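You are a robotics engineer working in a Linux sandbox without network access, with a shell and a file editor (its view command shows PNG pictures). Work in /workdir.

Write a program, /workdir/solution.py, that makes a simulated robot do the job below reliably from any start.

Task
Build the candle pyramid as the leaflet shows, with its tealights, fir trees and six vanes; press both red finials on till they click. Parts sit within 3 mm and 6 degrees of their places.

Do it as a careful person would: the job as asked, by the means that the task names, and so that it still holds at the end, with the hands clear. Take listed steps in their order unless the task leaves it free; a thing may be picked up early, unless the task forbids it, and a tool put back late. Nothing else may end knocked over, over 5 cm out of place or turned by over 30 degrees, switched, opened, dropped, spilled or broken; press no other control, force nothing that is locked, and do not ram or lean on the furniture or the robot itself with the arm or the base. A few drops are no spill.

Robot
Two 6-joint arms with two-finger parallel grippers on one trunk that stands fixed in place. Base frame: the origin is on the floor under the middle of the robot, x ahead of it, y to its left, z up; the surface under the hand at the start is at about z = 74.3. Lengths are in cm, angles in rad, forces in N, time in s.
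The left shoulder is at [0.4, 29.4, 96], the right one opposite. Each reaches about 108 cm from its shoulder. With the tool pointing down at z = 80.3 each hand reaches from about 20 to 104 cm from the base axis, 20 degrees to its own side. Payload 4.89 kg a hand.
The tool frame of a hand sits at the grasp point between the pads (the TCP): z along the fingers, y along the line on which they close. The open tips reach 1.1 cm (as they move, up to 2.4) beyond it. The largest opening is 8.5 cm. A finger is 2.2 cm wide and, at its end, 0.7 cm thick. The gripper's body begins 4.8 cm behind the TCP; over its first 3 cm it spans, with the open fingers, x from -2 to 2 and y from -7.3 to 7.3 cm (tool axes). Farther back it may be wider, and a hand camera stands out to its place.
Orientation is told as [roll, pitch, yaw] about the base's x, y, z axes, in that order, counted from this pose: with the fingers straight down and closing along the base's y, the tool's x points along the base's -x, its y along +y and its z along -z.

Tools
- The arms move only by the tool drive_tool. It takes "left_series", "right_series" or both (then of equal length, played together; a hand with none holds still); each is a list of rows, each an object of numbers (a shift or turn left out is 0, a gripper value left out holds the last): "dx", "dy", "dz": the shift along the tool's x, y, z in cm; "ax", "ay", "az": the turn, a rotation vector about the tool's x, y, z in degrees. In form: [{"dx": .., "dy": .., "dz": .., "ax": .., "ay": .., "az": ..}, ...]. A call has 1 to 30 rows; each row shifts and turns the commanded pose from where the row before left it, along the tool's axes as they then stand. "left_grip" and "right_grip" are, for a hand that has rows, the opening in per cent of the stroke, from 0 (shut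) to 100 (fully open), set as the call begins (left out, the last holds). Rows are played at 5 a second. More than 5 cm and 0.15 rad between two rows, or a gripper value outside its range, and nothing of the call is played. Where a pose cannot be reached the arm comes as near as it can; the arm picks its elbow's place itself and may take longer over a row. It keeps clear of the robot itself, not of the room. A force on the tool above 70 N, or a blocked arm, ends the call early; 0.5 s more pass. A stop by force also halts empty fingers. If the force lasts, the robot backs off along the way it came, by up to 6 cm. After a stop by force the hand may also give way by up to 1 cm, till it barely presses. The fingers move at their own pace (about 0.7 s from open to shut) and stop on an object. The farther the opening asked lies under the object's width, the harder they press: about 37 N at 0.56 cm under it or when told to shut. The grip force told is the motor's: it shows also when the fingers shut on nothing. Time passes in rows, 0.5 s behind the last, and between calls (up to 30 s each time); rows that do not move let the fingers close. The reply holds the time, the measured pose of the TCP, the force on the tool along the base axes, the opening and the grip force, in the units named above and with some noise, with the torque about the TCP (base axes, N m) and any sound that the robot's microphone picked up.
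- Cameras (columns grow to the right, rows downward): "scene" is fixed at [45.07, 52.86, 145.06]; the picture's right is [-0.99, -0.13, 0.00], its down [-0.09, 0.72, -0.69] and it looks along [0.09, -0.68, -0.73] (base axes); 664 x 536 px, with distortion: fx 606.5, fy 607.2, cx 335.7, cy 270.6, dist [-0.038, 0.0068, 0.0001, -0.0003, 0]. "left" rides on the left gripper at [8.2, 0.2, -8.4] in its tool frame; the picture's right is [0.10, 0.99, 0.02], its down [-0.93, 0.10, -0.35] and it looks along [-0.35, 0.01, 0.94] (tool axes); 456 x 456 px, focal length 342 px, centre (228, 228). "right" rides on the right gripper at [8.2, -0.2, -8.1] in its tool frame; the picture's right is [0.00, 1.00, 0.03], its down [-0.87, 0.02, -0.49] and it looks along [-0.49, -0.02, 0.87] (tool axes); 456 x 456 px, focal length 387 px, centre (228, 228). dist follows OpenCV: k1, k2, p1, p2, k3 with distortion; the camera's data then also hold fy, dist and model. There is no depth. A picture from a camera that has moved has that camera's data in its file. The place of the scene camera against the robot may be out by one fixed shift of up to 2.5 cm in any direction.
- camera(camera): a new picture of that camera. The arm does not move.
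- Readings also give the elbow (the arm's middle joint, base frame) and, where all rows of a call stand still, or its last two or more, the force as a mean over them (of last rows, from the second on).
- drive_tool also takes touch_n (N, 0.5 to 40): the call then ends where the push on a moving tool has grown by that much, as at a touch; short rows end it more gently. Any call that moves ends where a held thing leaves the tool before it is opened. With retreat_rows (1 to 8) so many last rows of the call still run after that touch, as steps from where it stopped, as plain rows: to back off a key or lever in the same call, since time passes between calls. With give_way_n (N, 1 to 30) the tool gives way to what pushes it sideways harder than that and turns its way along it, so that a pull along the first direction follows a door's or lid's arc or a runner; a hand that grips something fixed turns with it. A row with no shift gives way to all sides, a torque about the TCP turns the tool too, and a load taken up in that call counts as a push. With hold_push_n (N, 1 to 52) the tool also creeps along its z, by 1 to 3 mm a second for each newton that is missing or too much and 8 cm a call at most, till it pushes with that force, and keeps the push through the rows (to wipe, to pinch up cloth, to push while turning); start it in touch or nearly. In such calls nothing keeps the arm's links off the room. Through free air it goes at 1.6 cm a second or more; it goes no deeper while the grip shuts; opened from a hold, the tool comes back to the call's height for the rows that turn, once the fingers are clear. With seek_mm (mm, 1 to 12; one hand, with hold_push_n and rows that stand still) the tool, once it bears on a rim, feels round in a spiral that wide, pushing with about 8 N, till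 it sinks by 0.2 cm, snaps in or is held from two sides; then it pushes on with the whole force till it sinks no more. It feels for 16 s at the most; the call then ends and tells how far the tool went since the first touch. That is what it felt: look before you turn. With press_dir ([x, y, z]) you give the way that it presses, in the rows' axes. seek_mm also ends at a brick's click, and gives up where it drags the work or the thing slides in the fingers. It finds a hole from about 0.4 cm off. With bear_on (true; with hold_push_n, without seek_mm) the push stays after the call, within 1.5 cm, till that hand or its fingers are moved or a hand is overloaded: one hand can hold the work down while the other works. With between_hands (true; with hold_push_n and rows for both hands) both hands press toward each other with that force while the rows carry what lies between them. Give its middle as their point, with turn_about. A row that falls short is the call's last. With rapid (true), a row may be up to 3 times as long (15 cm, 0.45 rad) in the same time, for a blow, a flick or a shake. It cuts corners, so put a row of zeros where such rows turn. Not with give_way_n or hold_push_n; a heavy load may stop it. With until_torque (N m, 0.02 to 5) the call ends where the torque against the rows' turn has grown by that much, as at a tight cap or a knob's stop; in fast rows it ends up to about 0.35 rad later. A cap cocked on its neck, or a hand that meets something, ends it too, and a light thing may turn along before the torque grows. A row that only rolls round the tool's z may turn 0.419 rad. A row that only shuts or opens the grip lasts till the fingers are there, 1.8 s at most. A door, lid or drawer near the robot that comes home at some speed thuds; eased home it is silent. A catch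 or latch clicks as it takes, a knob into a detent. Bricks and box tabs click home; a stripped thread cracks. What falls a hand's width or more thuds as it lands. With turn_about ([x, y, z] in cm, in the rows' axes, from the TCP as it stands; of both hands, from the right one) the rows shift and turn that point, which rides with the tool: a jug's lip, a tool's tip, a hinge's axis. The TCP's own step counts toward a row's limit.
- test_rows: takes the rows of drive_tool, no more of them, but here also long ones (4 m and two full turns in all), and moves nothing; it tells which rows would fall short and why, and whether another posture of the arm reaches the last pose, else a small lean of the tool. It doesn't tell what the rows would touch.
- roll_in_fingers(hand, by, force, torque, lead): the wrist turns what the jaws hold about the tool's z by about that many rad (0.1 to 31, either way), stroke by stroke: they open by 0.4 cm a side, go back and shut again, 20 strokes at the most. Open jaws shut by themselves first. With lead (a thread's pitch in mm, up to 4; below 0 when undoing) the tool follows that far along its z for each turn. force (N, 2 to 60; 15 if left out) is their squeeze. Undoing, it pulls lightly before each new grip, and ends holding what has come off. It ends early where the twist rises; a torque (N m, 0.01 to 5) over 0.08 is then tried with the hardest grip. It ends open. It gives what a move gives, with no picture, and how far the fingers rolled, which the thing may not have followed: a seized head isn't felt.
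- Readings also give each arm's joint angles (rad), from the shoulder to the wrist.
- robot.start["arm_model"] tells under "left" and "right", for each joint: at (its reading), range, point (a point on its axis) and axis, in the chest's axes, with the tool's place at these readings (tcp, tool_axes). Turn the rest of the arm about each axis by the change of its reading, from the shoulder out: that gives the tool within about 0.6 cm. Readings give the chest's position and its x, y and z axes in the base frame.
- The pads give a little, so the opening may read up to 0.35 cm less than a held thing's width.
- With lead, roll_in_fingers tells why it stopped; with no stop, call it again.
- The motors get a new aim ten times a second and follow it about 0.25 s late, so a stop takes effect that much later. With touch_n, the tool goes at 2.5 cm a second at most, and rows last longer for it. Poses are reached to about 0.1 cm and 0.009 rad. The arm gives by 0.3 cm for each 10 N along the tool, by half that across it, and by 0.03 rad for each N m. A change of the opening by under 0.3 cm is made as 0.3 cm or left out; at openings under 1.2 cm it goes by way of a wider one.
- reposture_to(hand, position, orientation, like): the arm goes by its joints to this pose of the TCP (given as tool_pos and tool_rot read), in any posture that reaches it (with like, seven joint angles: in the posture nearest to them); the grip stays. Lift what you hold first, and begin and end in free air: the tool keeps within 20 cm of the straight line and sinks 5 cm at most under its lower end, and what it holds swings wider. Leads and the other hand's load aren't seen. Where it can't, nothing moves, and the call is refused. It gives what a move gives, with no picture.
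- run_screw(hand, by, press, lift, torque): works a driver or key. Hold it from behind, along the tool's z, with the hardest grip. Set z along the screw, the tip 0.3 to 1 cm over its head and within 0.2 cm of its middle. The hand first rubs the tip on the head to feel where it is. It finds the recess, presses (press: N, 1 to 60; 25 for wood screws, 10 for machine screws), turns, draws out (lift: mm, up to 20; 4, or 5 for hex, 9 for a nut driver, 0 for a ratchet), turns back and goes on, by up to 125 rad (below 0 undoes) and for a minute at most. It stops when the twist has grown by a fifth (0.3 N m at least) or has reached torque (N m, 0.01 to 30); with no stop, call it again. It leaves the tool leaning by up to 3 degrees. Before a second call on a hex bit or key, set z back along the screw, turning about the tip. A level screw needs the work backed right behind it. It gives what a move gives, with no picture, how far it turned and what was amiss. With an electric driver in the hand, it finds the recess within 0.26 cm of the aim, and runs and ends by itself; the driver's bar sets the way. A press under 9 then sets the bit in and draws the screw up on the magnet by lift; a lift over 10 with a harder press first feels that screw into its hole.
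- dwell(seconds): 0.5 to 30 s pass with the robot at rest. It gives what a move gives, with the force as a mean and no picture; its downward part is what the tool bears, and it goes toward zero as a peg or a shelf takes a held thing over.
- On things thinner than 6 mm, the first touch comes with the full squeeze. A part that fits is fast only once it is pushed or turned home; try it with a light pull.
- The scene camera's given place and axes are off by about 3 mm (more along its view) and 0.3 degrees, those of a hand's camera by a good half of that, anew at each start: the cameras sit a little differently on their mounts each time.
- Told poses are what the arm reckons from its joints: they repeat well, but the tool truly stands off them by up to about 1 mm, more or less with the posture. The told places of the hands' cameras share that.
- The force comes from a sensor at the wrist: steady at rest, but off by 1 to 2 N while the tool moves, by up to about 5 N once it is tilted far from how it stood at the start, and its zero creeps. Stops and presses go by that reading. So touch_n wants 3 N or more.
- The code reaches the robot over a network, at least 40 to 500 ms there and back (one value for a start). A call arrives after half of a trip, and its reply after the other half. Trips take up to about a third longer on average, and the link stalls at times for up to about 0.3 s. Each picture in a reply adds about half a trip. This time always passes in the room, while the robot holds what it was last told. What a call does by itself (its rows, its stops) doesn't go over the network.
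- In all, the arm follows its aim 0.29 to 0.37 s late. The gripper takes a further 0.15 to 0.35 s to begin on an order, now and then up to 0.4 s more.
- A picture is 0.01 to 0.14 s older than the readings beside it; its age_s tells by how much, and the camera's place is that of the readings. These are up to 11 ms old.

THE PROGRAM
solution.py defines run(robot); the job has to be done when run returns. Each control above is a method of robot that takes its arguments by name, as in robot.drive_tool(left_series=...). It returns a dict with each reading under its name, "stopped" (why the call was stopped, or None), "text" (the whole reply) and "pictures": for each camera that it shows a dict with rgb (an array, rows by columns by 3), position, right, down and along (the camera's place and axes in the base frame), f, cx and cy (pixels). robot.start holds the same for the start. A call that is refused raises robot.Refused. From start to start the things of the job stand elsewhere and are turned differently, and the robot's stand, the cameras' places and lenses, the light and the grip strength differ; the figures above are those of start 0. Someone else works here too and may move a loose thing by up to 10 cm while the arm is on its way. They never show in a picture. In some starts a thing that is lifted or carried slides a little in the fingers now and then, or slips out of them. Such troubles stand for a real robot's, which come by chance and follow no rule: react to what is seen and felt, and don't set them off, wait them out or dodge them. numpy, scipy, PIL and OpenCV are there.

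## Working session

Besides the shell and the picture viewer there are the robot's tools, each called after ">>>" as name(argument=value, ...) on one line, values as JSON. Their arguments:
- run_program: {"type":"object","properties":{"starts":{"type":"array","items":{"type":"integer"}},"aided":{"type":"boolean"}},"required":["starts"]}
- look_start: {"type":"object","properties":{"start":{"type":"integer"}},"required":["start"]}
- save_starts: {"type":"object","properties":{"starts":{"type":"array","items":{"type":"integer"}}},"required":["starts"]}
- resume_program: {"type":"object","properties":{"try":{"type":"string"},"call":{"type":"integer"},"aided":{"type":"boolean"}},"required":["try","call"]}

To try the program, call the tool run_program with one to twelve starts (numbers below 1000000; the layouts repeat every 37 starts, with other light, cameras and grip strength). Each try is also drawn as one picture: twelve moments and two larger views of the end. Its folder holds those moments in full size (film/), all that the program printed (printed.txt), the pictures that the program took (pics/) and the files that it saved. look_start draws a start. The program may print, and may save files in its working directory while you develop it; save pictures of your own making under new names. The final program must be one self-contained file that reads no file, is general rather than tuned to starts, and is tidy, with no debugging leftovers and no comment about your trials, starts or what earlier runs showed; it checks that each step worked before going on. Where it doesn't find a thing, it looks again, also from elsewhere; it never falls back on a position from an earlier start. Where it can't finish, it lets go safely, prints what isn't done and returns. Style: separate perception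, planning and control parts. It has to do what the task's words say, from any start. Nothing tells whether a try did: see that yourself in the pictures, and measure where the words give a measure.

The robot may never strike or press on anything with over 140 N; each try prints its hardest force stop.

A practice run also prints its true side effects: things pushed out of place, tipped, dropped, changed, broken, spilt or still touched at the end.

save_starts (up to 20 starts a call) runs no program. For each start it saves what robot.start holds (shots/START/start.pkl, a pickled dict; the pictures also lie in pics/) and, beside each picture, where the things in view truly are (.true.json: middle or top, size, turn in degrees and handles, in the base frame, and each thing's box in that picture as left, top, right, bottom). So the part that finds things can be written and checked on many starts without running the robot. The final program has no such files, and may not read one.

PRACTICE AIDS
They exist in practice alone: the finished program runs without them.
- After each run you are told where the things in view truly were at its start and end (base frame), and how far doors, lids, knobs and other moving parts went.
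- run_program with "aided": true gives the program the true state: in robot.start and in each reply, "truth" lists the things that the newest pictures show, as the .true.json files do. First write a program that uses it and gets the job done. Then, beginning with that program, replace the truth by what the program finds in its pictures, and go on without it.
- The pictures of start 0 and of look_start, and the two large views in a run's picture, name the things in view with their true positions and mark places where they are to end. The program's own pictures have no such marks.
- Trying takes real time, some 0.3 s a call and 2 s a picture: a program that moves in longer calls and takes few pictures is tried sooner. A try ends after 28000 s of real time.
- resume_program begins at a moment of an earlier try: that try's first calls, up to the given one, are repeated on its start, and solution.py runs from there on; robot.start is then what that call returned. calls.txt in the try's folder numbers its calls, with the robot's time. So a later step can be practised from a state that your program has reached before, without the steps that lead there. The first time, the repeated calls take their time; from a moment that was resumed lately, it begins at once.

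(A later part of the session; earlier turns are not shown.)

```bash
cd /workdir && cat src/80_job.py
```

```text
# ============================================================================ the job

# Views of each hand's half of the board: target, distance, direction to the camera (x counts
# outward), and the wrist's spin where the calibration needs a certain one.
OVERVIEW = [((30, -7), 46, (0, -0.1, 1), 0), ((28, -10), 42, (0.45, -0.5, 1), 0), ((30, -8), 44, (-0.6, -0.5, 1), 0),
            ((8, -12), 42, (0, -0.15, 1), 0), ((0, -3), 38, (-0.45, 0, 1), 90), ((0, 0), 25, (0, -1, 1), 0),
            ((0, -3), 36, (0.2, 0.1, 1), -90)]
WATCH_ELEVATION = {"crossbar": 20, "finial": 20, "hub": 8, "vane": 40}
NUDGES = 0.1 * np.array([0 * EX, 0 * EX, EX, -EX, EY, -EY])
PATIENCE = 9


class Builder:
    """Builds the pyramid part by part, looking before and after each step."""

    def __init__(self, robot):
        self.rig, self.shunned, self.tries_with_grip, self.found_anew = Rig(robot), [], 0, False

    @property
    def scene(self):
        return self.rig.scene

    @property
    def holder(self):
        return next((hand for hand in self.rig.hands if hand.load), None)

    def build(self):
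        self.persist(self.survey)
        for _ in range(3):
            for kind in JOINTS:
                while self.scene.free_seats(kind):
                    NOTE("state", self)
                    self.persist(self.install, kind)
                if kind == "finial":
                    self.persist(self.secure_finials)
            self.persist(self.audit)
            if not self.undone():
                return
        raise Setback("the pyramid does not pass its last check")

    def undone(self):
        built = [part.kind for part in self.scene.built()] if self.scene else []
        jobs = [f"{count - built.count(kind)} x {kind}" for kind, count in COUNTS.items() if built.count(kind) < count]
        return jobs + ["the click of a finial"] * (self.rig.snaps < built.count("finial"))

    def stand_down(self):
        """Lays down what is held and takes the hands clear."""
        if self.holder:
            self.set_down(self.holder)
        self.rig.untangle()

    def persist(self, step, *arguments):
        """Tries a step until it works, each time with what the last try has shown."""
        self.shunned, self.found_anew = [], False
        trouble = None
        for _ in range(PATIENCE):
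            try:
                if isinstance(trouble, NoWay):
                    self.rig.untangle()
                if isinstance(trouble, LostSight):
                    self.find_pyramid()
                return step(*arguments)
            except Setback as setback:
                print(f"Setback: {setback}.")
                trouble = setback
        raise trouble

    def install(self, kind):
        """Fills one free seat of a kind."""
        if not self.scene.free_seats(kind):
            return
        if self.holder and self.tries_with_grip >= 3:
            self.set_down(self.holder)
        if not self.holder:
            self.search()
            self.take_up(kind)
        if kind == "vane" and not held_by_end(self.holder.load):
            self.hand_over(self.holder)
        self.tries_with_grip += 1
        plan = plan_seat(self.holder, self.scene, self.shunned)
        for _ in range(4):
            if plan and plan.turn:
                self.turn_rotor(plan.seat.carrier, plan.turn)
                plan = plan_seat(self.holder, self.scene, self.shunned)
        if plan is None or plan.turn:
            self.set_down(self.holder)
            raise Setback(f"the {kind} needs another grip")
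        self.put_in(self.holder, plan.seat, plan.tool)

    # ------------------------------------------------------------------------ looking

    def overview(self):
        """Pictures of the whole board, each half by its own hand."""
        board, views = self.scene.board.pose, []
        for hand in self.rig.hands:
            outward = np.array([-hand.kinematics.mirror[1], 1, 1])
            views += [self.rig.look(hand, apply(board, outward * [*target, 0]), distance,
                                    toward(board[:3, :3] @ (outward * direction), spin * DEG, 3 if spin else 0.5))
                      for target, distance, direction, spin in OVERVIEW]
            self.rig.park(hand)
        return views

    def survey(self):
        """Finds the base plate, calibrates the cameras on it and finds the parts."""
        rig = self.rig
        for hand in rig.hands:
            rig.rise(hand, hand.rest[2, 3])
        if not rig.scene:
            views = [View(picture, told_pose(picture), name) for name, picture in rig.robot.start["pictures"].items()]
            rig.scene = Scene(Body(BASE, rough_base(views)))
        rig.scene.unseen = UNSURVEYED
        rig.park(rig.hands[1])
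        views = self.overview()
        fit = calibrate(views)
        rig.scene = Scene(fit.bodies[0])
        NOTE("calibrated", fit.support(), views)
        if fit.support() < 0.35:
            raise Setback("the base plate is not clearly seen")
        for view, pose in [(view, fit.camera(k)) for k, view in enumerate(views)]:
            view.pose, rig.palettes[view.camera] = pose, view.palette
        for hand in rig.hands:
            hand.correction = hand.correction @ fit.mount(hand.side)
        self.collect(views, WHOLE_TABLE)
        self.comb(*COUNTS)

    def missing(self):
        known = [part.kind for part in self.scene.loose + self.scene.built()]
        return {kind: COUNTS[kind] - known.count(kind) for kind in RESTS if known.count(kind) < COUNTS[kind]}

    def collect(self, views, area):
        scene = self.scene
        for kind, count in self.missing().items():
            scene.loose += find_parts(kind, count, views, scene, area)
        NOTE("collected", self.missing(), views, scene)

    def search(self):
        """Looks for parts that were lost sight of, round where they were."""
        rig, scene = self.rig, self.scene
        while scene.lost:
            part = scene.lost.pop()
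            if part.kind not in self.missing():
                continue
            area, top = scene.area_round(part.middle, 15), local(scene.board.pose, part.point(part.shape.bounds[1]))[2]
            for hand in rig.hands:
                rig.rise(hand, scene.board.pose[2, 3] + top + 8)
            target = np.r_[part.middle[:2], scene.board.pose[2, 3] - 1]
            self.collect(self.look_down(target, zone(*area, TABLE_Z, min(top, 2 * part.shape.radius))), area)

    def comb(self, *kinds):
        """Looks over the table patch by patch for as long as a part of these kinds is missing."""
        for target in self.scene.board.point(lattice((0, -22, -44, 22, 44), (-17, 9), [MAT_Z])):
            if self.missing().keys() & kinds:
                self.collect(self.look_down(target, *UNSURVEYED), self.scene.area_round(target, 16))

    def find_pyramid(self):
        """Finds the base plate again, in case someone has moved it with all that is built on it."""
        rig, scene, base = self.rig, self.scene, self.scene.base
        top = max(part.corners[:, 2].max() for part in scene.riders(base))
        for hand in rig.hands:
            rig.rise(hand, top + 8)
        views = self.look_down(base.middle, zone(*scene.area_round(base.middle, 20), TABLE_Z, top - base.pose[2, 3]))
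        fit = refound_base(base, scene.built(), views)
        NOTE("pyramid", fit.support(), local(base.pose, fit.bodies[0].pose[:3, 3]), views, scene)
        if fit.support() > 0.3:
            scene.move_pyramid(fit.bodies[0].pose)
            self.found_anew = True

    def expect(self, part, rating):
        """Doubts the pyramid's place if a part of it is rated poorly; less readily once it has been found anew."""
        if rating < (0.15 if self.found_anew else 0.32):
            raise LostSight(f"the {part.kind} is not clearly seen in its place")

    def look_down(self, target, *unknown):
        """Three views from above by a free hand. The arms keep out of the unknown zones."""
        rig, holder, self.scene.unseen = self.rig, self.holder, unknown
        try:
            if holder:
                rig.park(holder)
            return [rig.look(rig.partner(holder) if holder else rig.nearest(target), target, 38, toward(direction))
                    for direction in ((-0.4, 0.5, 1), (0.1, 0, 1), (-0.4, -0.5, 1))]
        finally:
            self.scene.unseen = []

    def check_loose(self, view):
        """Notices parts that someone has moved."""
        gone = [part for part in self.scene.loose if is_gone(part, view, self.scene.things(part))]
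        NOTE("checked", [part.kind for part in gone], view, self.scene)
        for part in gone:
            self.scene.lose(part)
        if gone:
            raise Setback(f"a {gone[0].kind} is no longer where it was")

    def inspect(self, hand, part):
        """Takes a close look at a loose part."""
        others = self.scene.things(part)
        points = np.array([part.middle, part.point(0, 0, part.shape.middle[2])]) + 0.4 * EZ
        views = self.rig.look_round(hand, points, 50, others)
        found, rating = best_fit(variants(part), views, others, ground=self.scene, close=True)
        NOTE("inspected", part.kind, rating, apart(found.pose, part.pose), tilt_of(found.pose) / DEG, views, part, found, others)
        if rating < 0.15:
            self.scene.lose(part)
            raise Setback(f"a {part.kind} is not where it was")
        part.pose = found.pose

    def refit(self, views, *bodies):
        """Brings the poses of a part and of its carrier up to date; returns their ratings."""
        scene, loads = self.scene, [hand.load for hand in self.rig.hands if hand.load]
        rotors = {body: scene.built(RIDERS[body.kind]) for body in bodies if body.kind in RIDERS}
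        for rotor, riders in rotors.items():
            if riders:
                scene.move(rotor, rotor.pose @ turn(EZ * spin_of(rotor, riders, views, scene.things() + loads)))
        others = [body for body in scene.things() + loads if body not in bodies]
        guesses = [best_fit(slid(body), views, scene.things(), close_play, close=True)[0]
                   if body.holder and len(views) > 1 else body for body in bodies]
        fits = fit_together(guesses, views, others, [rotor for rotor in rotors if not rotors[rotor]])
        NOTE("refit", [(b.kind, r, local(b.pose, f.pose[:3, 3]), turn_vector(inverse(b.pose) @ f.pose) / DEG) for b, (f, r) in zip(bodies, fits)], views, bodies, fits, others)
        for body, (found, rating) in reversed(list(zip(bodies, fits))):
            if rating > 0.15:
                scene.move(body, found.pose)
        return [rating for _, rating in fits]

    def scrutinise(self, hand, seat):
        """Finds a seat's part in close views, whether it is home or stuck on the way; returns its rating."""
        scene, part = self.scene, seat.part
        top = seat.perches()[0].point(*part.shape.middle[:2], 0.8 * part.shape.bounds[1][2])
        views = self.rig.look_round(hand, top[None], 30, scene.things(part), count=3)
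        if self.refit(views, seat.carrier)[0] < 0.3:
            self.find_pyramid()
            self.refit(views, seat.carrier)
        guesses = [guess for perch in seat.perches() for guess in variants(perch)] + [part]
        found, rating = best_fit(guesses, views, scene.things(part), lambda _: spread(0.4, 8), close=True)
        NOTE("inspected", part.kind, rating, apart(found.pose, part.pose), tilt_of(found.pose) / DEG, views, part, found, scene.things(part))
        part.pose = found.pose
        return rating

    def is_seated(self, seat, views):
        """Whether the seat's part sits right. In doubt both hands look closely; a part that doesn't is struck off."""
        scene, part, nearest = self.scene, seat.part, self.rig.nearest(seat.part.middle)
        rating = self.refit(views, part, seat.carrier)[0]
        for hand in (nearest, self.rig.partner(nearest)):
            if rating < 0.28 or not seat.is_met:
                rating = self.scrutinise(hand, seat)
        if rating > 0.15 and seat.is_met:
            return True
        scene.empty(seat)
        (scene.loose if rating > 0.2 else scene.lost).append(part)
        return False

    def audit(self):
        """Looks the whole pyramid over from both sides."""
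        rig, scene, views = self.rig, self.scene, []
        rig.untangle()
        for hand in rig.hands:
            for wanted in hand.kinematics.mirror * [(-0.9, 0.3, 0.45), (0.1, 0.9, 0.7)]:
                views.append(rig.look(hand, scene.base.point(0, 0, 10), 32, toward(wanted)))
            rig.park(hand)
        for seat in list(scene.seats):
            if seat.part and not self.is_seated(seat, views):
                print(f"A {seat.kind} has left its place.")

    # ------------------------------------------------------------------------ handling

    def close_on(self, hand, tool, grasp, gently=False):
        """Feels its way to the tool pose and grips; lets go again if nothing of that width is there."""
        rig = self.rig
        blocked = rig.slide(hand, tool @ shift(0, 0, -0.6), 0.5, 4) or rig.slide(hand, tool, 0.2, 4)
        if not blocked or apart(hand.pose, tool) < 0.3:
            if gently:
                rig.grip_gently(hand, grasp.width)
            else:
                rig.set_fingers(hand, grasp.width - 0.8)
            NOTE("gripped", blocked, grasp.width, hand.opening, hand.squeeze, hand.force)
            if hand.grips and abs(hand.opening - grasp.width) < 0.45:
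                return
            rig.set_fingers(hand, max(grasp.opening, hand.opening + 0.6))
        rig.back_off(hand)
        raise Setback("the fingers met something" if blocked else "the grip missed")

    def approach(self, hand, part, tool, opening):
        """Goes to just before a part of the pyramid and makes sure that it is still there."""
        self.shunned.append(tool)
        self.rig.go(hand, tool @ shift(0, 0, -APPROACH), opening)
        self.expect(part, *self.refit([self.rig.view(hand)], part))

    def choose(self, parts, kind):
        """The best pickup of one of the parts. If all are hemmed in, it pushes one into the open for the next try."""
        try:
            return plan_pickup(parts, kind, self.rig.hands, self.scene, self.shunned)
        except Hemmed:
            self.shove(parts[0])
            raise

    def shove(self, part):
        rig = self.rig
        self.inspect(rig.nearest(part.middle), part)
        hand, start, end = plan_shove(part, rig.hands, self.scene, self.shunned)
        NOTE("shove", part.kind, hand.side, part.middle, start[:3, 3], start[:3, 2], (end - start)[:3, 3])
        self.shunned.append(start)
        rig.go(hand, start @ shift(0, 0, -APPROACH), 0)
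        self.scene.lose(part)
        if not rig.slide(hand, start, 0.4, 4) or apart(hand.pose, start) < 0.5:
            rig.slide(hand, shift((end - start)[:3, 3]) @ hand.aim, 0.4, 4)
        rig.back_off(hand)

    def take_up(self, kind):
        rig, scene = self.rig, self.scene
        if not scene.lying(kind):
            self.collect(self.overview(), WHOLE_TABLE)
            self.comb(kind)
        plan = self.choose(scene.lying(kind), kind)
        self.inspect(plan.hand, plan.part)
        plan = self.choose([plan.part], kind)
        hand, part = plan.hand, plan.part
        NOTE("pickup", kind, hand.side, plan.cost, plan.grasp.width, angle_between(plan.tool[:3, 2], -EZ) / DEG, plan.tool[:3, 3])
        rig.go(hand, plan.tool @ shift(0, 0, -APPROACH), plan.grasp.opening)
        self.check_loose(rig.view(hand))
        self.shunned.append(plan.tool)
        self.close_on(hand, plan.tool, plan.grasp, gently=kind == "tealight")
        scene.loose.remove(part)
        hand.load, self.tries_with_grip = Body(part.shape, plan.grasp.held, part.scale, hand.side), 0
        rig.slide(hand, shift(0, 0, max(4, lift_of(kind))) @ hand.aim, 0.7)
        self.check_load(hand)

    def check_load(self, hand):
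        """Makes sure that the hand has its part, and sees how it lies in the fingers; doubt counts against the grip."""
        if not self.rig.holds(hand):
            part = self.release(hand)
            self.scene.lost.append(part)
            raise Slipped(f"the {part.kind} is not in the fingers")
        if self.refit([self.rig.view(hand)], hand.load)[0] < 0.15:
            self.tries_with_grip += 1

    def release(self, hand):
        part = hand.unload()
        self.rig.set_fingers(hand, max(hand.opening + 0.9, 1.25))
        return part

    def set_down(self, hand):
        tool = plan_set_down(hand, self.rig.hands, self.scene)
        self.rig.go(hand, shift(0, 0, 3) @ tool)
        self.rig.slide(hand, shift(0, 0, -0.5) @ tool, 0.2, 4)
        self.scene.lost.append(self.release(hand))
        self.rig.back_off(hand)

    def hand_over(self, giver):
        """Passes a vane to the other hand, which takes it by the end of its blade."""
        rig, taker, vane = self.rig, self.rig.partner(giver), giver.load
        self.tries_with_grip += 1
        rig.go(giver, plan_handover(giver, taker, self.scene, self.shunned)[0])
        views = [rig.view(giver)]
        views += rig.look_round(taker, apply(giver.pose, vane.point(np.array([[0, 0, 0.4], [6, 0, 1]]))), 20, [], views)
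        if self.refit(views, vane)[0] < 0.15:
            raise Setback("the vane is not clearly seen")
        give, grasp = plan_handover(giver, taker, self.scene, self.shunned)
        self.shunned.append(give)
        rig.go(giver, give)
        if not rig.travel(taker, give @ vane.pose @ grasp.tool @ shift(0, 0, -APPROACH), grasp.opening):
            rig.untangle()
            rig.go(giver, give)
            rig.go(taker, give @ vane.pose @ grasp.tool @ shift(0, 0, -APPROACH), grasp.opening)
        self.refit(views[1:] + [rig.view(giver), rig.view(taker)], vane)
        self.close_on(taker, giver.pose @ vane.pose @ grasp.tool, grasp)
        taker.load, self.tries_with_grip = Body(vane.shape, grasp.held, vane.scale, taker.side), 0
        self.release(giver)
        rig.back_off(giver)
        self.check_load(taker)

    def turn_rotor(self, rotor, angle):
        """Turns the turntable or the hub with the free hand."""
        rig, hand = self.rig, self.rig.partner(self.holder)
        rig.park(self.holder)
        grasp, tools = plan_turning(hand, rotor, angle, self.scene, self.shunned)
        NOTE("turning", rotor.kind, angle / DEG, len(tools))
        self.approach(hand, rotor, tools[0], grasp.opening)
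        self.close_on(hand, tools[0], grasp)
        try:
            rig.drive(hand, tools[1:])
        finally:
            self.scene.move(rotor, hand.aim @ inverse(tools[0]) @ rotor.pose)
            rig.set_fingers(hand, grasp.width + 0.45)
            rig.back_off(hand)
        self.refit([rig.view(hand)], rotor)

    def watch(self, hand, mating, count=2):
        """Views of a mating by the hand that holds the part and by the other one."""
        rig, views = self.rig, [self.rig.view(hand)]
        screens = self.scene.things(mating.target) + [hand.fingers()]
        elevation = WATCH_ELEVATION.get(mating.seat.kind, 32)
        return views + rig.look_round(rig.partner(hand), mating.points(hand), elevation, screens, views, count)

    def engage(self, hand, mating):
        """Lines the nose up over the mouth by sight and feels it in."""
        rig, scene = self.rig, self.scene
        for nudge in NUDGES:
            rig.slide(hand, mating.tool(hand, mating.standoff, scene), 0.5, 4)
            held, target = self.refit(self.watch(hand, mating), hand.load, mating.target)
            if held < 0.15:
                self.check_load(hand)
            else:
                self.expect(mating.target, target)
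            hover, nose = mating.tool(hand, mating.standoff, scene), hand.load.point(mating.nose)
            miss = norm(apply(hover, nose) - apply(hand.pose, nose))
            if held < 0.15 or miss > 1 or apart(hand.pose, hover) > 1.5:
                raise Setback(f"the {hand.load.kind} is not over its place")
            if miss > 0.5:
                continue
            if (rig.centre(hand, shift(nudge) @ mating.tool(hand, 0.35, scene), nose)
                    and self.feel_in(hand, mating.axis, mating.height(hand) + mating.depth)):
                return
            rig.slide(hand, shift((mating.standoff - mating.height(hand)) * mating.axis) @ hand.aim)
        raise Setback(f"the {hand.load.kind} does not go in")

    def feel_in(self, hand, axis, distance):
        """Sinks gently by a distance, for as long as the part gives way; says if it got there."""
        start, goal = hand.pose, shift(-(distance + 0.1) * axis) @ hand.aim
        left = distance
        while True:
            touched = self.rig.slide(hand, goal, 0.13, 4)
            before, left = left, distance - dot((start - hand.pose)[:3, 3], axis)
            NOTE("felt", touched, distance, left, hand.force)
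            if not touched or left < 0.12 or before - left < 0.1:
                return left < 0.25

    def lower_in(self, hand, seat):
        rig, scene, snaps = self.rig, self.scene, self.rig.snaps
        for mating in plan_matings(hand, seat, scene):
            self.engage(hand, mating)
        if seat.kind == "crossbar":
            mating.slant = 0
            rig.slide(hand, mating.tool(hand, 0.5 - seat.depth, scene), 0.15, 8)
            self.feel_in(hand, mating.axis, mating.height(hand) + seat.depth)
        if seat.kind == "finial" and rig.snaps == snaps:
            rig.press(hand, -mating.axis, 28)

    def put_in(self, hand, seat, tool):
        rig, scene, above = self.rig, self.scene, shift(0, 0, lift_of(seat.kind)) @ tool
        self.shunned.append(tool)
        rig.go(hand, above)
        try:
            self.lower_in(hand, seat)
            part = self.release(hand)
        except Slipped:
            part = scene.lost.pop()
            rig.set_fingers(hand, hand.opening + 1.7)
        except Setback:
            rig.rise(hand, above[2, 3])
            raise
        scene.fill(seat, part)
        rig.back_off(hand)
        if not self.is_seated(seat, [rig.view(each) for each in rig.hands]):
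            raise Setback(f"the {seat.kind} does not sit in its place")

    def secure_finials(self):
        """Presses on the finials' tops until both have been heard to click, which a sliding grip may not achieve."""
        rig, finials = self.rig, self.scene.built("finial")
        for finial in 2 * sorted(finials, key=lambda part: -part.middle[2]):
            snaps = rig.snaps
            if snaps < len(finials):
                hand, tool = plan_pressing(finial, rig.hands, self.scene, self.shunned)
                self.approach(hand, finial, tool, 0)
                if rig.slide(hand, shift(0, 0, -0.7) @ tool, 0.25, 4) and rig.snaps == snaps:
                    rig.press(hand, -EZ, 52)
                rig.back_off(hand)


def run(robot):
    builder = Builder(robot)
    try:
        builder.build()
        print("The pyramid is built.")
    except Setback as setback:
        print(f"Stopped: {setback}. Not done: {', '.join(builder.undone()) or 'the last check'}.")
    try:
        builder.persist(builder.stand_down)
    except Setback as setback:
        print(f"The hands could not be cleared: {setback}.")
```

```bash
cd /workdir && cat src/40_find.py src/42_track.py src/45_scene.py
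```

```text
def covered(view, bodies):
    """The pixels that the bodies take up."""
    mask = np.zeros(view.rgb.shape[:2], np.uint8)
    for body in bodies:
        for hull in body.shape.hulls:
            points = local(view.pose, apply(body.parent(view), body.point(hull)))
            if points[:, 2].max() > 2.5:
                pixels = points[:, :2] / np.maximum(points[:, 2:], 0.5) * view.focal + view.centre
                cv2.fillConvexPoly(mask, cv2.convexHull(np.round(8 * pixels).astype(np.int32)), 1, shift=3)
    return mask


def peaks(score, count):
    """The flat indices of the highest local maxima."""
    found = np.flatnonzero((score == ndimage.maximum_filter(score, 7)) & (score > 0.08))
    return found[np.argsort(-score.flat[found])[:count]]


class Evidence:
    """Paint that no known thing explains: per view, and averaged on level grids over the board."""

    STEP = 0.4

    def __init__(self, views, scene, area):
        self.views, self.scene, self.board, self.cache = views, scene, scene.board, {}
        self.corner = np.array([area[0], area[2], 0.0])
        self.cells = int((area[1] - area[0]) / self.STEP), int((area[3] - area[2]) / self.STEP)
        x, y = np.meshgrid(*(self.corner[k] + self.STEP * np.arange(self.cells[k]) for k in (0, 1)))
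        self.ground = np.dstack([x, y, 0 * x]) / scene.board.scale
        self.ground[..., 2] = scene.ground_level(scene.board.point(self.ground))
        grown = lambda view, bodies: cv2.dilate(covered(view, bodies), np.ones((3, 3))).astype(np.float32)
        self.open = [1 - grown(view, [*scene.loose, *scene.built(), *view.fingers]) for view in views]
        self.alike = [{WOOD: grown(view, scene.holders), BROWN: grown(view, [scene.base])} for view in views]
        self.off_board = [1 - covered(view, [scene.board]) for view in views]

    def gain(self, k, paint):
        """How much each pixel of a view speaks for the paint, and how much it counts."""
        if (k, paint) not in self.cache:
            view = self.views[k]
            alike = np.maximum(self.alike[k].get(paint, 0), self.off_board[k] * view.paint(TABLE))
            weight = self.open[k] * (1 - 0.8 * alike * view.paint(paint))
            self.cache[k, paint] = np.dstack([view.paint(paint) * (1 - alike) * weight, weight]).astype(np.float32)
        return self.cache[k, paint]

    def level(self, paint, layer):
        if ("level", paint, layer) not in self.cache:
            total = 0
            for k, view in enumerate(self.views):
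                plane = inverse(view.pose) @ self.board.pose @ shift(self.corner + layer * self.STEP * EZ)
                lens = np.array([[view.focal[0], 0, view.centre[0]], [0, view.focal[1], view.centre[1]], EZ])
                warp = lens @ (plane[:3, [0, 1, 3]] * [self.STEP, self.STEP, 1])
                total = total + cv2.warpPerspective(self.gain(k, paint), warp, self.cells,
                                                    flags=cv2.INTER_LINEAR | cv2.WARP_INVERSE_MAP)
            self.cache["level", paint, layer] = np.pad(total[..., 0] / (total[..., 1] + 0.4), 40)
        return self.cache["level", paint, layer]

    def sweep(self, probes, rotations, count):
        """The best places for a set of probes (x, y, z, paint, weight) in any of the rotations."""
        width, height = self.cells
        best, choice, poses = np.zeros((height, width), np.float32), np.zeros((height, width), int), []
        for rotation, floor in itertools.product(rotations, (TABLE_Z, -2.35, MAT_Z, -1.2, -0.55, 0.1, 0.85, 1.6)):
            points, paints, weights, lowest = probes(rotation)
            poses.append(shift(0, 0, self.board.scale * (floor - lowest)) @ rotation)
            cells = np.round(self.board.scale * (points + (floor - lowest) * EZ) / self.STEP).astype(int)
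            score = np.float32(-0.06 * abs(self.ground[..., 2] - floor))
            for (x, y, layer), paint, weight in zip(cells + [40, 40, 0], paints, weights):
                cv2.scaleAdd(self.level(paint, layer)[y:y + height, x:x + width], weight, score, score)
            choice[score > best] = len(poses) - 1
            best = np.maximum(best, score)
        places = self.board.scale * self.ground.reshape(-1, 3) * [1, 1, 0]
        return [self.board.pose @ shift(places[k]) @ poses[choice.flat[k]] for k in peaks(best, count)]

    def rims(self, anchors, rims):
        """For each guess, how clearly wood ends between the inner and the outer points of its rim.

        rims(eye, rows) gives those points (2 x guesses x points x 3) for the guesses in view.
        """
        total, count = np.zeros((2, len(anchors)))
        for k, view in enumerate(self.views):
            rows = view.shows(view.project(anchors))
            if rows.any():
                pixels = view.project(rims(view.eye, rows))
                colour, gain = sample(view.channels, pixels), sample(self.gain(k, WOOD), pixels)[..., 0]
                contrast, weight = norm(colour[0] - colour[1]), view.shows(pixels[0]) * sample(self.open[k], pixels[0])
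                edge = sample(view.paint(WOOD), pixels[0]) * contrast / (contrast + 15)
                total[rows] += (weight * (edge + 0.3 * (gain[0] - gain[1]))).mean(1)
                count[rows] += weight.mean(1)
        return total / (count + 0.5)


def probes_of(shape):
    """Probes about a shape's middle: inside it they look for its paint, beside it for none."""
    skin = shape.skin[shape.skin[:, 6] < FELT]

    def probes(rotation):
        points, normals = apply(rotation, skin[:, :3] - shape.middle), apply(rotation, skin[:, 3:6])
        core = np.flatnonzero(normals[:, 2] > -0.3)
        beside = points + 0.8 * unit((normals + 0.05 * points) * [1, 1, 0])
        halo = np.flatnonzero(shape.distance(local(rotation, beside) + shape.middle) > 0.5)
        core, halo = (rows[np.unique((np.arange(n) * 0.618 % 1 * len(rows)).astype(int))]
                      for rows, n in ((core, 40), (halo, 30)))
        return (np.vstack([points[core] - 0.25 * normals[core], beside[halo]]),
                skin[np.r_[core, halo], 6].astype(int),
                np.r_[np.full(len(core), 1 / len(core)), np.full(len(halo), -0.8 / len(halo))],
                apply(rotation, shape.skin[:, :3] - shape.middle)[:, 2].min())

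    return probes


def tipped(degrees, step, rolls=(0,)):
    return [turn(EZ * yaw * DEG) @ turn(EY * degrees * DEG) @ turn(EX * roll * DEG)
            for roll in rolls for yaw in range(0, 360, step)]


# The ways in which each kind of part can rest, the usual ones first.
RESTS = {"crossbar": [tipped(0, 4)[:45], tipped(6, 5, (-45, 0, 45, 90))], "hub": [[np.eye(4)], tipped(140, 30)],
         "turntable": [[np.eye(4)], tipped(21, 30) + tipped(102, 12)], "post": [[np.eye(4)], tipped(90, 6)[:30]],
         "tealight": [[np.eye(4)]], "tree": [[np.eye(4)] + tipped(95, 20)],
         "finial": [[np.eye(4)] + tipped(90, 20)], "vane": [[np.eye(4)]]}
RED_LUMP = Shape([Lathe([(0, 0), (0.7, 0), (0.7, 1.2), (0, 1.2)], RED)])
HOLES = {"turntable": (TREE_HOLES, 120), "hub": ([apply(pose, x * EX) for pose in SLOTS for x in (-0.25, 0.25)], 60)}
WHOLE_TABLE = (-58, 58, -31, 22)
VANE_FLIP = about(BLADE[:3, 3], turn(EX * np.pi))


def blade_guesses(evidence, block, count=4):
    """Likely poses of a vane whose red block is at the given place, from the blade's outline."""
    x, side = np.tile(np.linspace(1.5, 6, 7), 2), np.repeat([1, -1], 7)
    rim = np.vstack([np.c_[x, side * blade_half_width(x), 0 * x], [(6.85, 1.3, 0), (7.3, 0, 0), (6.85, -1.3, 0)]])
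    out = unit(np.vstack([np.c_[0 * x - 0.24, side, 0 * x], [(1, 0.6, 0), EX, (1, -0.6, 0)]]))
    angles = lattice(range(0, 360, 4), range(-30, 25, 6), range(-90, 90, 15))
    axes = evidence.board.pose[:3, :3] @ Rotation.from_euler("ZYX", angles, degrees=True).as_matrix()
    points = block + evidence.board.scale * np.array([[rim - 0.4 * out], [rim + 0.4 * out]]) @ axes.transpose(0, 2, 1)
    above = evidence.scene.headroom(points[0]).min(1) > -0.4
    axes, points = axes[above], points[:, above]
    score = evidence.rims(np.tile(block, (len(axes), 1)), lambda eye, rows: points)
    guesses = []
    for _ in range(count):
        best = axes[score.argmax()]
        guesses.append(frame(block, best[:, 1], best[:, 2]) @ inverse(BLADE))
        score[(axes[:, :, 0] @ best[:, 0] > 0.975) & (abs(axes[:, :, 2] @ best[:, 2]) > 0.9)] = -np.inf
    return guesses


def standing_posts(evidence, count):
    """Likely poses of upright posts, from their two flanks."""
    feet = evidence.board.point(evidence.ground.reshape(-1, 3))
    heights = np.linspace(2, 13, 7)[:, None] * EZ

    def flank(radii):
        return evidence.rims(feet, lambda eye, rows: np.array(
            [(feet[rows] + r * unit(cross(eye - feet[rows], EZ)))[:, None] + heights for r in radii]))

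    score = np.minimum(flank((0.5, 1.25)), flank((-0.5, -1.25)))
    return [upright(feet[k]) for k in peaks(score.reshape(evidence.ground.shape[:2]), count)]


def spun_onto_holes(body, views, others):
    """The body turned about its axis, as little as need be, so that its holes lie on dark spots."""
    holes, period = HOLES[body.kind]
    angles = np.linspace(-0.5, 0.5, 61) * period * DEG
    poses = np.array([body.pose @ turn(EZ * angle) for angle in angles])
    darkness = -0.01 * abs(angles)
    for view in views:
        points = apply(body.parent(view), carried(poses, body.scale * np.array(holes))).reshape(-1, 3)
        pixels = view.project(points)
        seen = view.shows(pixels)
        for other in [body, *others, *view.fingers]:
            seen[seen] = ~other.hides(points[seen], view, -0.02 if other is body else 0.3)
        if seen.any():
            light = sample(cv2.GaussianBlur(view.channels[..., 0], (0, 0), 1), pixels)
            darkness += (seen * np.maximum(0.85 - light / np.median(light[seen]), 0)).reshape(len(poses), -1).sum(1)
    return body.at(poses[darkness.argmax()])


def variants(body):
    """The poses that look much like this one."""
    kind = body.kind
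    if kind == "vane":
        return [body, body.at(body.pose @ VANE_FLIP)]
    if body.holder:
        return [body]
    if kind == "tealight":
        leans = [turn(0.25 * heading(k * np.pi / 2)) for k in range(4)]
        return [body] + [body.at(about(body.point(0, 0, 1.5), lean) @ body.pose) for lean in leans]
    if kind in ("finial", "tree", "post") and tilt_of(body.pose) > 1:
        return [body, body.at(about(body.middle, turn(EZ * np.pi)) @ body.pose)]
    return [body]


def paint_share(body, views, others):
    """How much of the body's visible surface shows its paint, and how much of it is visible."""
    skin = body.shape.skin[body.shape.skin[:, 6] < FELT]
    skin = skin[::len(skin) // 250 + 1]
    total, weight = 0, 0.5
    for view in views:
        pose = body.parent(view) @ body.pose
        points = apply(pose, body.scale * skin[:, :3])
        facing, pixels = dot(unit(view.eye - points), skin[:, 3:6] @ pose[:3, :3].T), view.project(points)
        seen = (facing > 0.3) & view.shows(pixels)
        seen[seen] = ~body.hides(points[seen], view, -0.02)
        for other in [*others, *view.fingers]:
            seen[seen] = ~other.hides(points[seen], view)
        for paint in np.unique(skin[seen, 6]).astype(int):
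            rows = seen & (skin[:, 6] == paint)
            total += facing[rows] @ np.minimum(1.6 * sample(view.paint(paint), pixels[rows]), 1)
            weight += facing[rows].sum()
    return total / weight, 4 * weight / len(skin)


def resting_play(body):
    """How far a rough guess of a resting part may be out. What stands upright stands plumb."""
    if body.kind != "vane" and tilt_of(body.pose) < 0.06:
        return spread((0.6, 0.6, 0.3), (0.7, 0.7, 10))
    return spread(0.6, 15)


def best_fit(guesses, views, others, play=resting_play, ground=None, close=False):
    """The guess that fits the views best, and how well it does, from 0 to about 0.7."""
    first = guesses[0]
    middle = lambda view: apply(first.parent(view), first.middle)
    views = sorted((view for view in views if view.shows(view.project(middle(view)), -40)),
                   key=lambda view: norm(view.eye - middle(view)))[:5]
    if not views:
        return first, 0.0
    others = [other for other in others if any(other.near_line(first, view) for view in views)]

    def fitted(guess, *stages):
        fit = Fit([(guess, play(guess))], views, others, ground=ground).run(*stages)
        return fit, fit.support() * paint_share(fit.bodies[0], views, others)[0]

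    coarse = [(8, 6), (5, 4, 3)] if close else [(4, 3)]
    trials = [fitted(guess, *coarse, (2, 1.5, 1.2)) for guess in guesses]
    fit = trials[np.argmax([rating * (1 if k else 1.1) for k, (_, rating) in enumerate(trials)])][0]
    if first.kind in HOLES:
        fit = fitted(spun_onto_holes(fit.bodies[0], views, others), (2, 1.5))[0]
    body = fit.run((1.5, 1), (1, 1)).bodies[0]
    return body, fit.support() * paint_share(body, views, others)[0]


def seeds(kind, evidence, rotations, count):
    """For each likely place of a part, the poses that it may have there."""
    shape = SHAPES[kind]
    if kind == "vane":
        return [blade_guesses(evidence, pose[:3, 3]) for pose in evidence.sweep(probes_of(RED_LUMP), rotations, count)]
    if kind == "post" and len(rotations) == 1:
        return [[pose] for pose in standing_posts(evidence, count)]
    return [[pose @ shift(-evidence.board.scale * shape.middle)]
            for pose in evidence.sweep(probes_of(shape), rotations, count)]


def find_parts(kind, count, views, scene, area):
    """Up to count parts of one kind, apart from those that the scene knows and from the tray."""
    shape, evidence, found = SHAPES[kind], Evidence(views, scene, area), []
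    known = scene.loose + scene.built() + scene.on_board(KEEP_OUT[-1:])
    for rotations in RESTS[kind]:
        rated = [best_fit([each for pose in poses for each in variants(Body(shape, pose, scene.base.scale))],
                          views, scene.things(), ground=scene) for poses in seeds(kind, evidence, rotations, count + 3)]
        NOTE(kind, np.sort([r for _, r in rated])[::-1].round(2))
        for body, rating in sorted(rated, key=lambda pair: -pair[1]):
            points = body.point(shape.skin[:, :3])
            if (rating > 0.2 and len(found) < count
                    and all((other.distance(points) < 0.1).mean() < 0.15 for other in known + found)):
                found.append(body)
        if len(found) == count:
            break
    return found


ARM_PLAY = spread(0.04, 0.05)


def close_play(body):
    """How far a known body may be out. A held one can slide and swivel between the pads."""
    if body.holder:
        return spread((0.3, 0.15, 0.3), (4, 7, 4))
    if body.kind == "base":
        return spread(0.15, (0.05, 0.05, 0.4))
    lean = 0.25 if body.kind in ("turntable", "post") else 2.5
    return spread(0.25, (lean, lean, 8))


def slid(body):
    """A held part as it is believed to be, and as it may have slid or swivelled between the pads."""
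    turns = DEG * np.array([13 * EY, 28 * EY] + [13 * EX, 13 * EZ] * (body.kind != "crossbar"))
    changes = [about(2 * EZ, turn(sign * vector)) for vector in turns for sign in (1, -1)]
    changes += [shift(length * axis) for axis in (EX, EZ) for length in (0.5, -0.5)]
    return variants(body) + [body.at(change @ body.pose) for change in changes]


def spin_of(rotor, riders, views, others):
    """The angle by which a rotor has turned, from the paint of the trees or vanes on it."""
    angles = np.arange(-180, 180, 2) * DEG
    poses = np.array([rotor.pose @ turn(EZ * angle) for angle in angles])
    score = -0.05 * abs(angles)
    for view in views:
        free = 1 - covered(view, [each for each in others if each.kind in ("tealight", "finial") or each.holder])
        for rider in riders:
            paint = GREEN if rider.kind == "tree" else RED
            marks = rider.point(rider.shape.skin[rider.shape.skin[:, 6] == paint, :3][::3])
            pixels = view.project(carried(poses, local(rotor.pose, marks)))
            score += (view.shows(pixels) * sample(np.float32(free * (view.paint(paint) - 0.3)), pixels)).mean(1)
    return angles[score.argmax()]


def fit_together(bodies, views, others, bare=()):
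    """Fits bodies that are known within a few millimetres; gives each with its rating.

    The bare ones are rotors that carry nothing and may have turned by any angle.
    """
    def fitted(guesses):
        return Fit([(guess, close_play(guess)) for guess in guesses], views, others, jitter=ARM_PLAY)

    def beside(body, group):
        return others + [each for each in group if each is not body]

    rough = fitted(bodies).run((6, 4), (3, 2, 1.5)).bodies
    fit = fitted([spun_onto_holes(guess, views, beside(guess, rough)) if body in bare else guess
                  for body, guess in zip(bodies, rough)]).run((2.5, 2, 1.5), (1.2, 1, 1))
    found = fit.bodies
    return [(body, fit.support(i) * paint_share(body, views, beside(body, found))[0]) for i, body in enumerate(found)]


def refound_base(base, built, views):
    """The best fit of the base plate: where it was, or round about where a rough search has it now."""
    rough = rough_base(views, [base.pose[2, 3]])
    poses = [base.pose] + [shift(step) @ rough for step in lattice((-1.2, 0, 1.2), (-1.2, 0, 1.2), [0])]
    fits = [Fit([(base.at(pose), spread((1, 1, 0.05), (0.05, 0.05, 4)))], views,
                [part.at(pose @ inverse(base.pose) @ part.pose) for part in built], jitter=ARM_PLAY) for pose in poses]
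    return max((fit.run((7, 5, 4), (3, 2, 1.5), (1.5, 1)) for fit in fits), key=Fit.support)


def is_gone(body, view, others):
    """Whether a view clearly shows that the body is not where it was."""
    share, visible = paint_share(body, [view], others)
    if visible < 0.3:
        return False
    support = Fit([(body, spread(0.1, 1))], [view], others).run((3, 2, 1.5, 1.2)).support()
    NOTE("there", body.kind, visible, share, support)
    return share * support < 0.1


@dataclass(eq=False)
class Seat:
    """The place of one part on the body that carries it."""
    kind: str
    carrier: Body
    offset: np.ndarray
    part: Body = None

    @property
    def pose(self):
        pose = self.carrier.pose @ self.offset
        pose[:3, 3] = self.carrier.point(self.offset[:3, 3])
        return pose

    @property
    def depth(self):
        return JOINTS[self.kind][2] * self.carrier.scale

    def perches(self):
        """The part as it would sit here, and as it might be stuck on the way."""
        turns = range(0, 180, 12) if self.kind == "crossbar" else [0]
        heights = [0, self.depth / 2, self.depth] + [-3.4] * (self.kind == "crossbar")
        return [self.part.at(self.pose @ upright(height * EZ, angle * DEG)) for height in heights for angle in turns]

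    @property
    def is_met(self):
        """Whether its part sits as it should. A rotor may stand at any turn, and a vane has play in its slot."""
        pose, part = self.pose, self.part
        if self.kind in RIDERS.values():
            there, here = (local(self.carrier.pose, each[:3, 3]) * [1, 1, 0] for each in (pose, part.pose))
            pose = self.carrier.pose @ turn_onto(there, here) @ inverse(self.carrier.pose) @ pose
        change = inverse(aligned(self.kind, part.pose, pose)) @ part.pose
        NOTE("placed", self.kind, change[:3, 3], turn_vector(change) / DEG)
        play = 1.5 if self.kind == "vane" else 1.0
        return norm(change[:3, 3]) < 0.3 * play and norm(turn_vector(change)) < 6 * DEG * play


class Scene:
    """Where everything is believed to be."""

    def __init__(self, base):
        self.base, self.loose, self.lost, self.seats, self.unseen = base, [], [], [], []
        self.board = Body(BOARD[0], base.pose, base.scale)
        self.holders = self.on_board(BOARD[1:])
        self.add_seats(base)

    def add_seats(self, carrier):
        self.seats += [Seat(kind, carrier, offset) for kind, (on, offsets, _) in JOINTS.items()
                       if on == carrier.kind for offset in offsets]

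    def fill(self, seat, part):
        seat.part = part
        self.add_seats(part)

    def empty(self, seat):
        for above in [each for each in self.seats if each.carrier is seat.part]:
            self.empty(above)
            self.seats.remove(above)
        seat.part = None

    def lose(self, part):
        self.loose.remove(part)
        self.lost.append(part)

    def free_seats(self, kind):
        return [seat for seat in self.seats if seat.kind == kind and not seat.part]

    def lying(self, kind):
        return [part for part in self.loose if part.kind == kind]

    def built(self, kind=None):
        return [seat.part for seat in self.seats if seat.part and kind in (None, seat.kind)]

    def riders(self, carrier):
        """The body and all that is built on it."""
        above = [seat.part for seat in self.seats if seat.carrier is carrier and seat.part]
        return [carrier] + [rider for part in above for rider in self.riders(part)]

    def move(self, body, pose):
        change = pose @ inverse(body.pose)
        for rider in self.riders(body):
            rider.pose = change @ rider.pose

    def move_pyramid(self, pose):
        """Moves the base plate, with each built part squarely in its seat."""
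        self.move(self.base, pose)
        for seat in self.seats:
            if seat.part:
                self.move(seat.part, aligned(seat.kind, seat.part.pose, seat.pose))

    def on_board(self, shapes):
        return [Body(shape, self.board.pose, self.board.scale) for shape in shapes]

    def things(self, *without):
        """All that can hide something."""
        return [body for body in [self.base, *self.holders, *self.loose, *self.built()] if body not in without]

    def furniture(self):
        return [self.board, *self.on_board(KEEP_OUT), Body(TRUNK, np.eye(4))]

    def obstacles(self, *without):
        return self.things(*without) + self.furniture() + self.on_board(self.unseen)

    def ground_level(self, points, inset=0.0):
        """The level of base plate, board or table under each point, in the board's own frame."""
        over = [within_plate(*self.base.footing(points), inset), within_board(*self.board.footing(points), inset)]
        return np.select(over, [0, MAT_Z], TABLE_Z)

    def headroom(self, points):
        return local(self.board.pose, points)[..., 2] - self.board.scale * self.ground_level(points, 0.3)

    def fall_cost(self, points):
        """How bad it would be to drop a part from each point: least from low down and far from the table's edge."""
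        _, y, z = np.moveaxis(local(self.board.pose, points), -1, 0)
        scatter, over_pyramid = 3 + 0.25 * np.maximum(z, 0), np.hypot(*self.base.footing(points)) < 12
        return 0.08 * z + 16 * np.exp(-np.maximum(y - TABLE_EDGE, 0) / scatter) + over_pyramid

    def area_round(self, point, reach):
        x, y, _ = local(self.board.pose, point)
        return x - reach, x + reach, max(y - reach, WHOLE_TABLE[2]), min(y + reach, WHOLE_TABLE[3])
```

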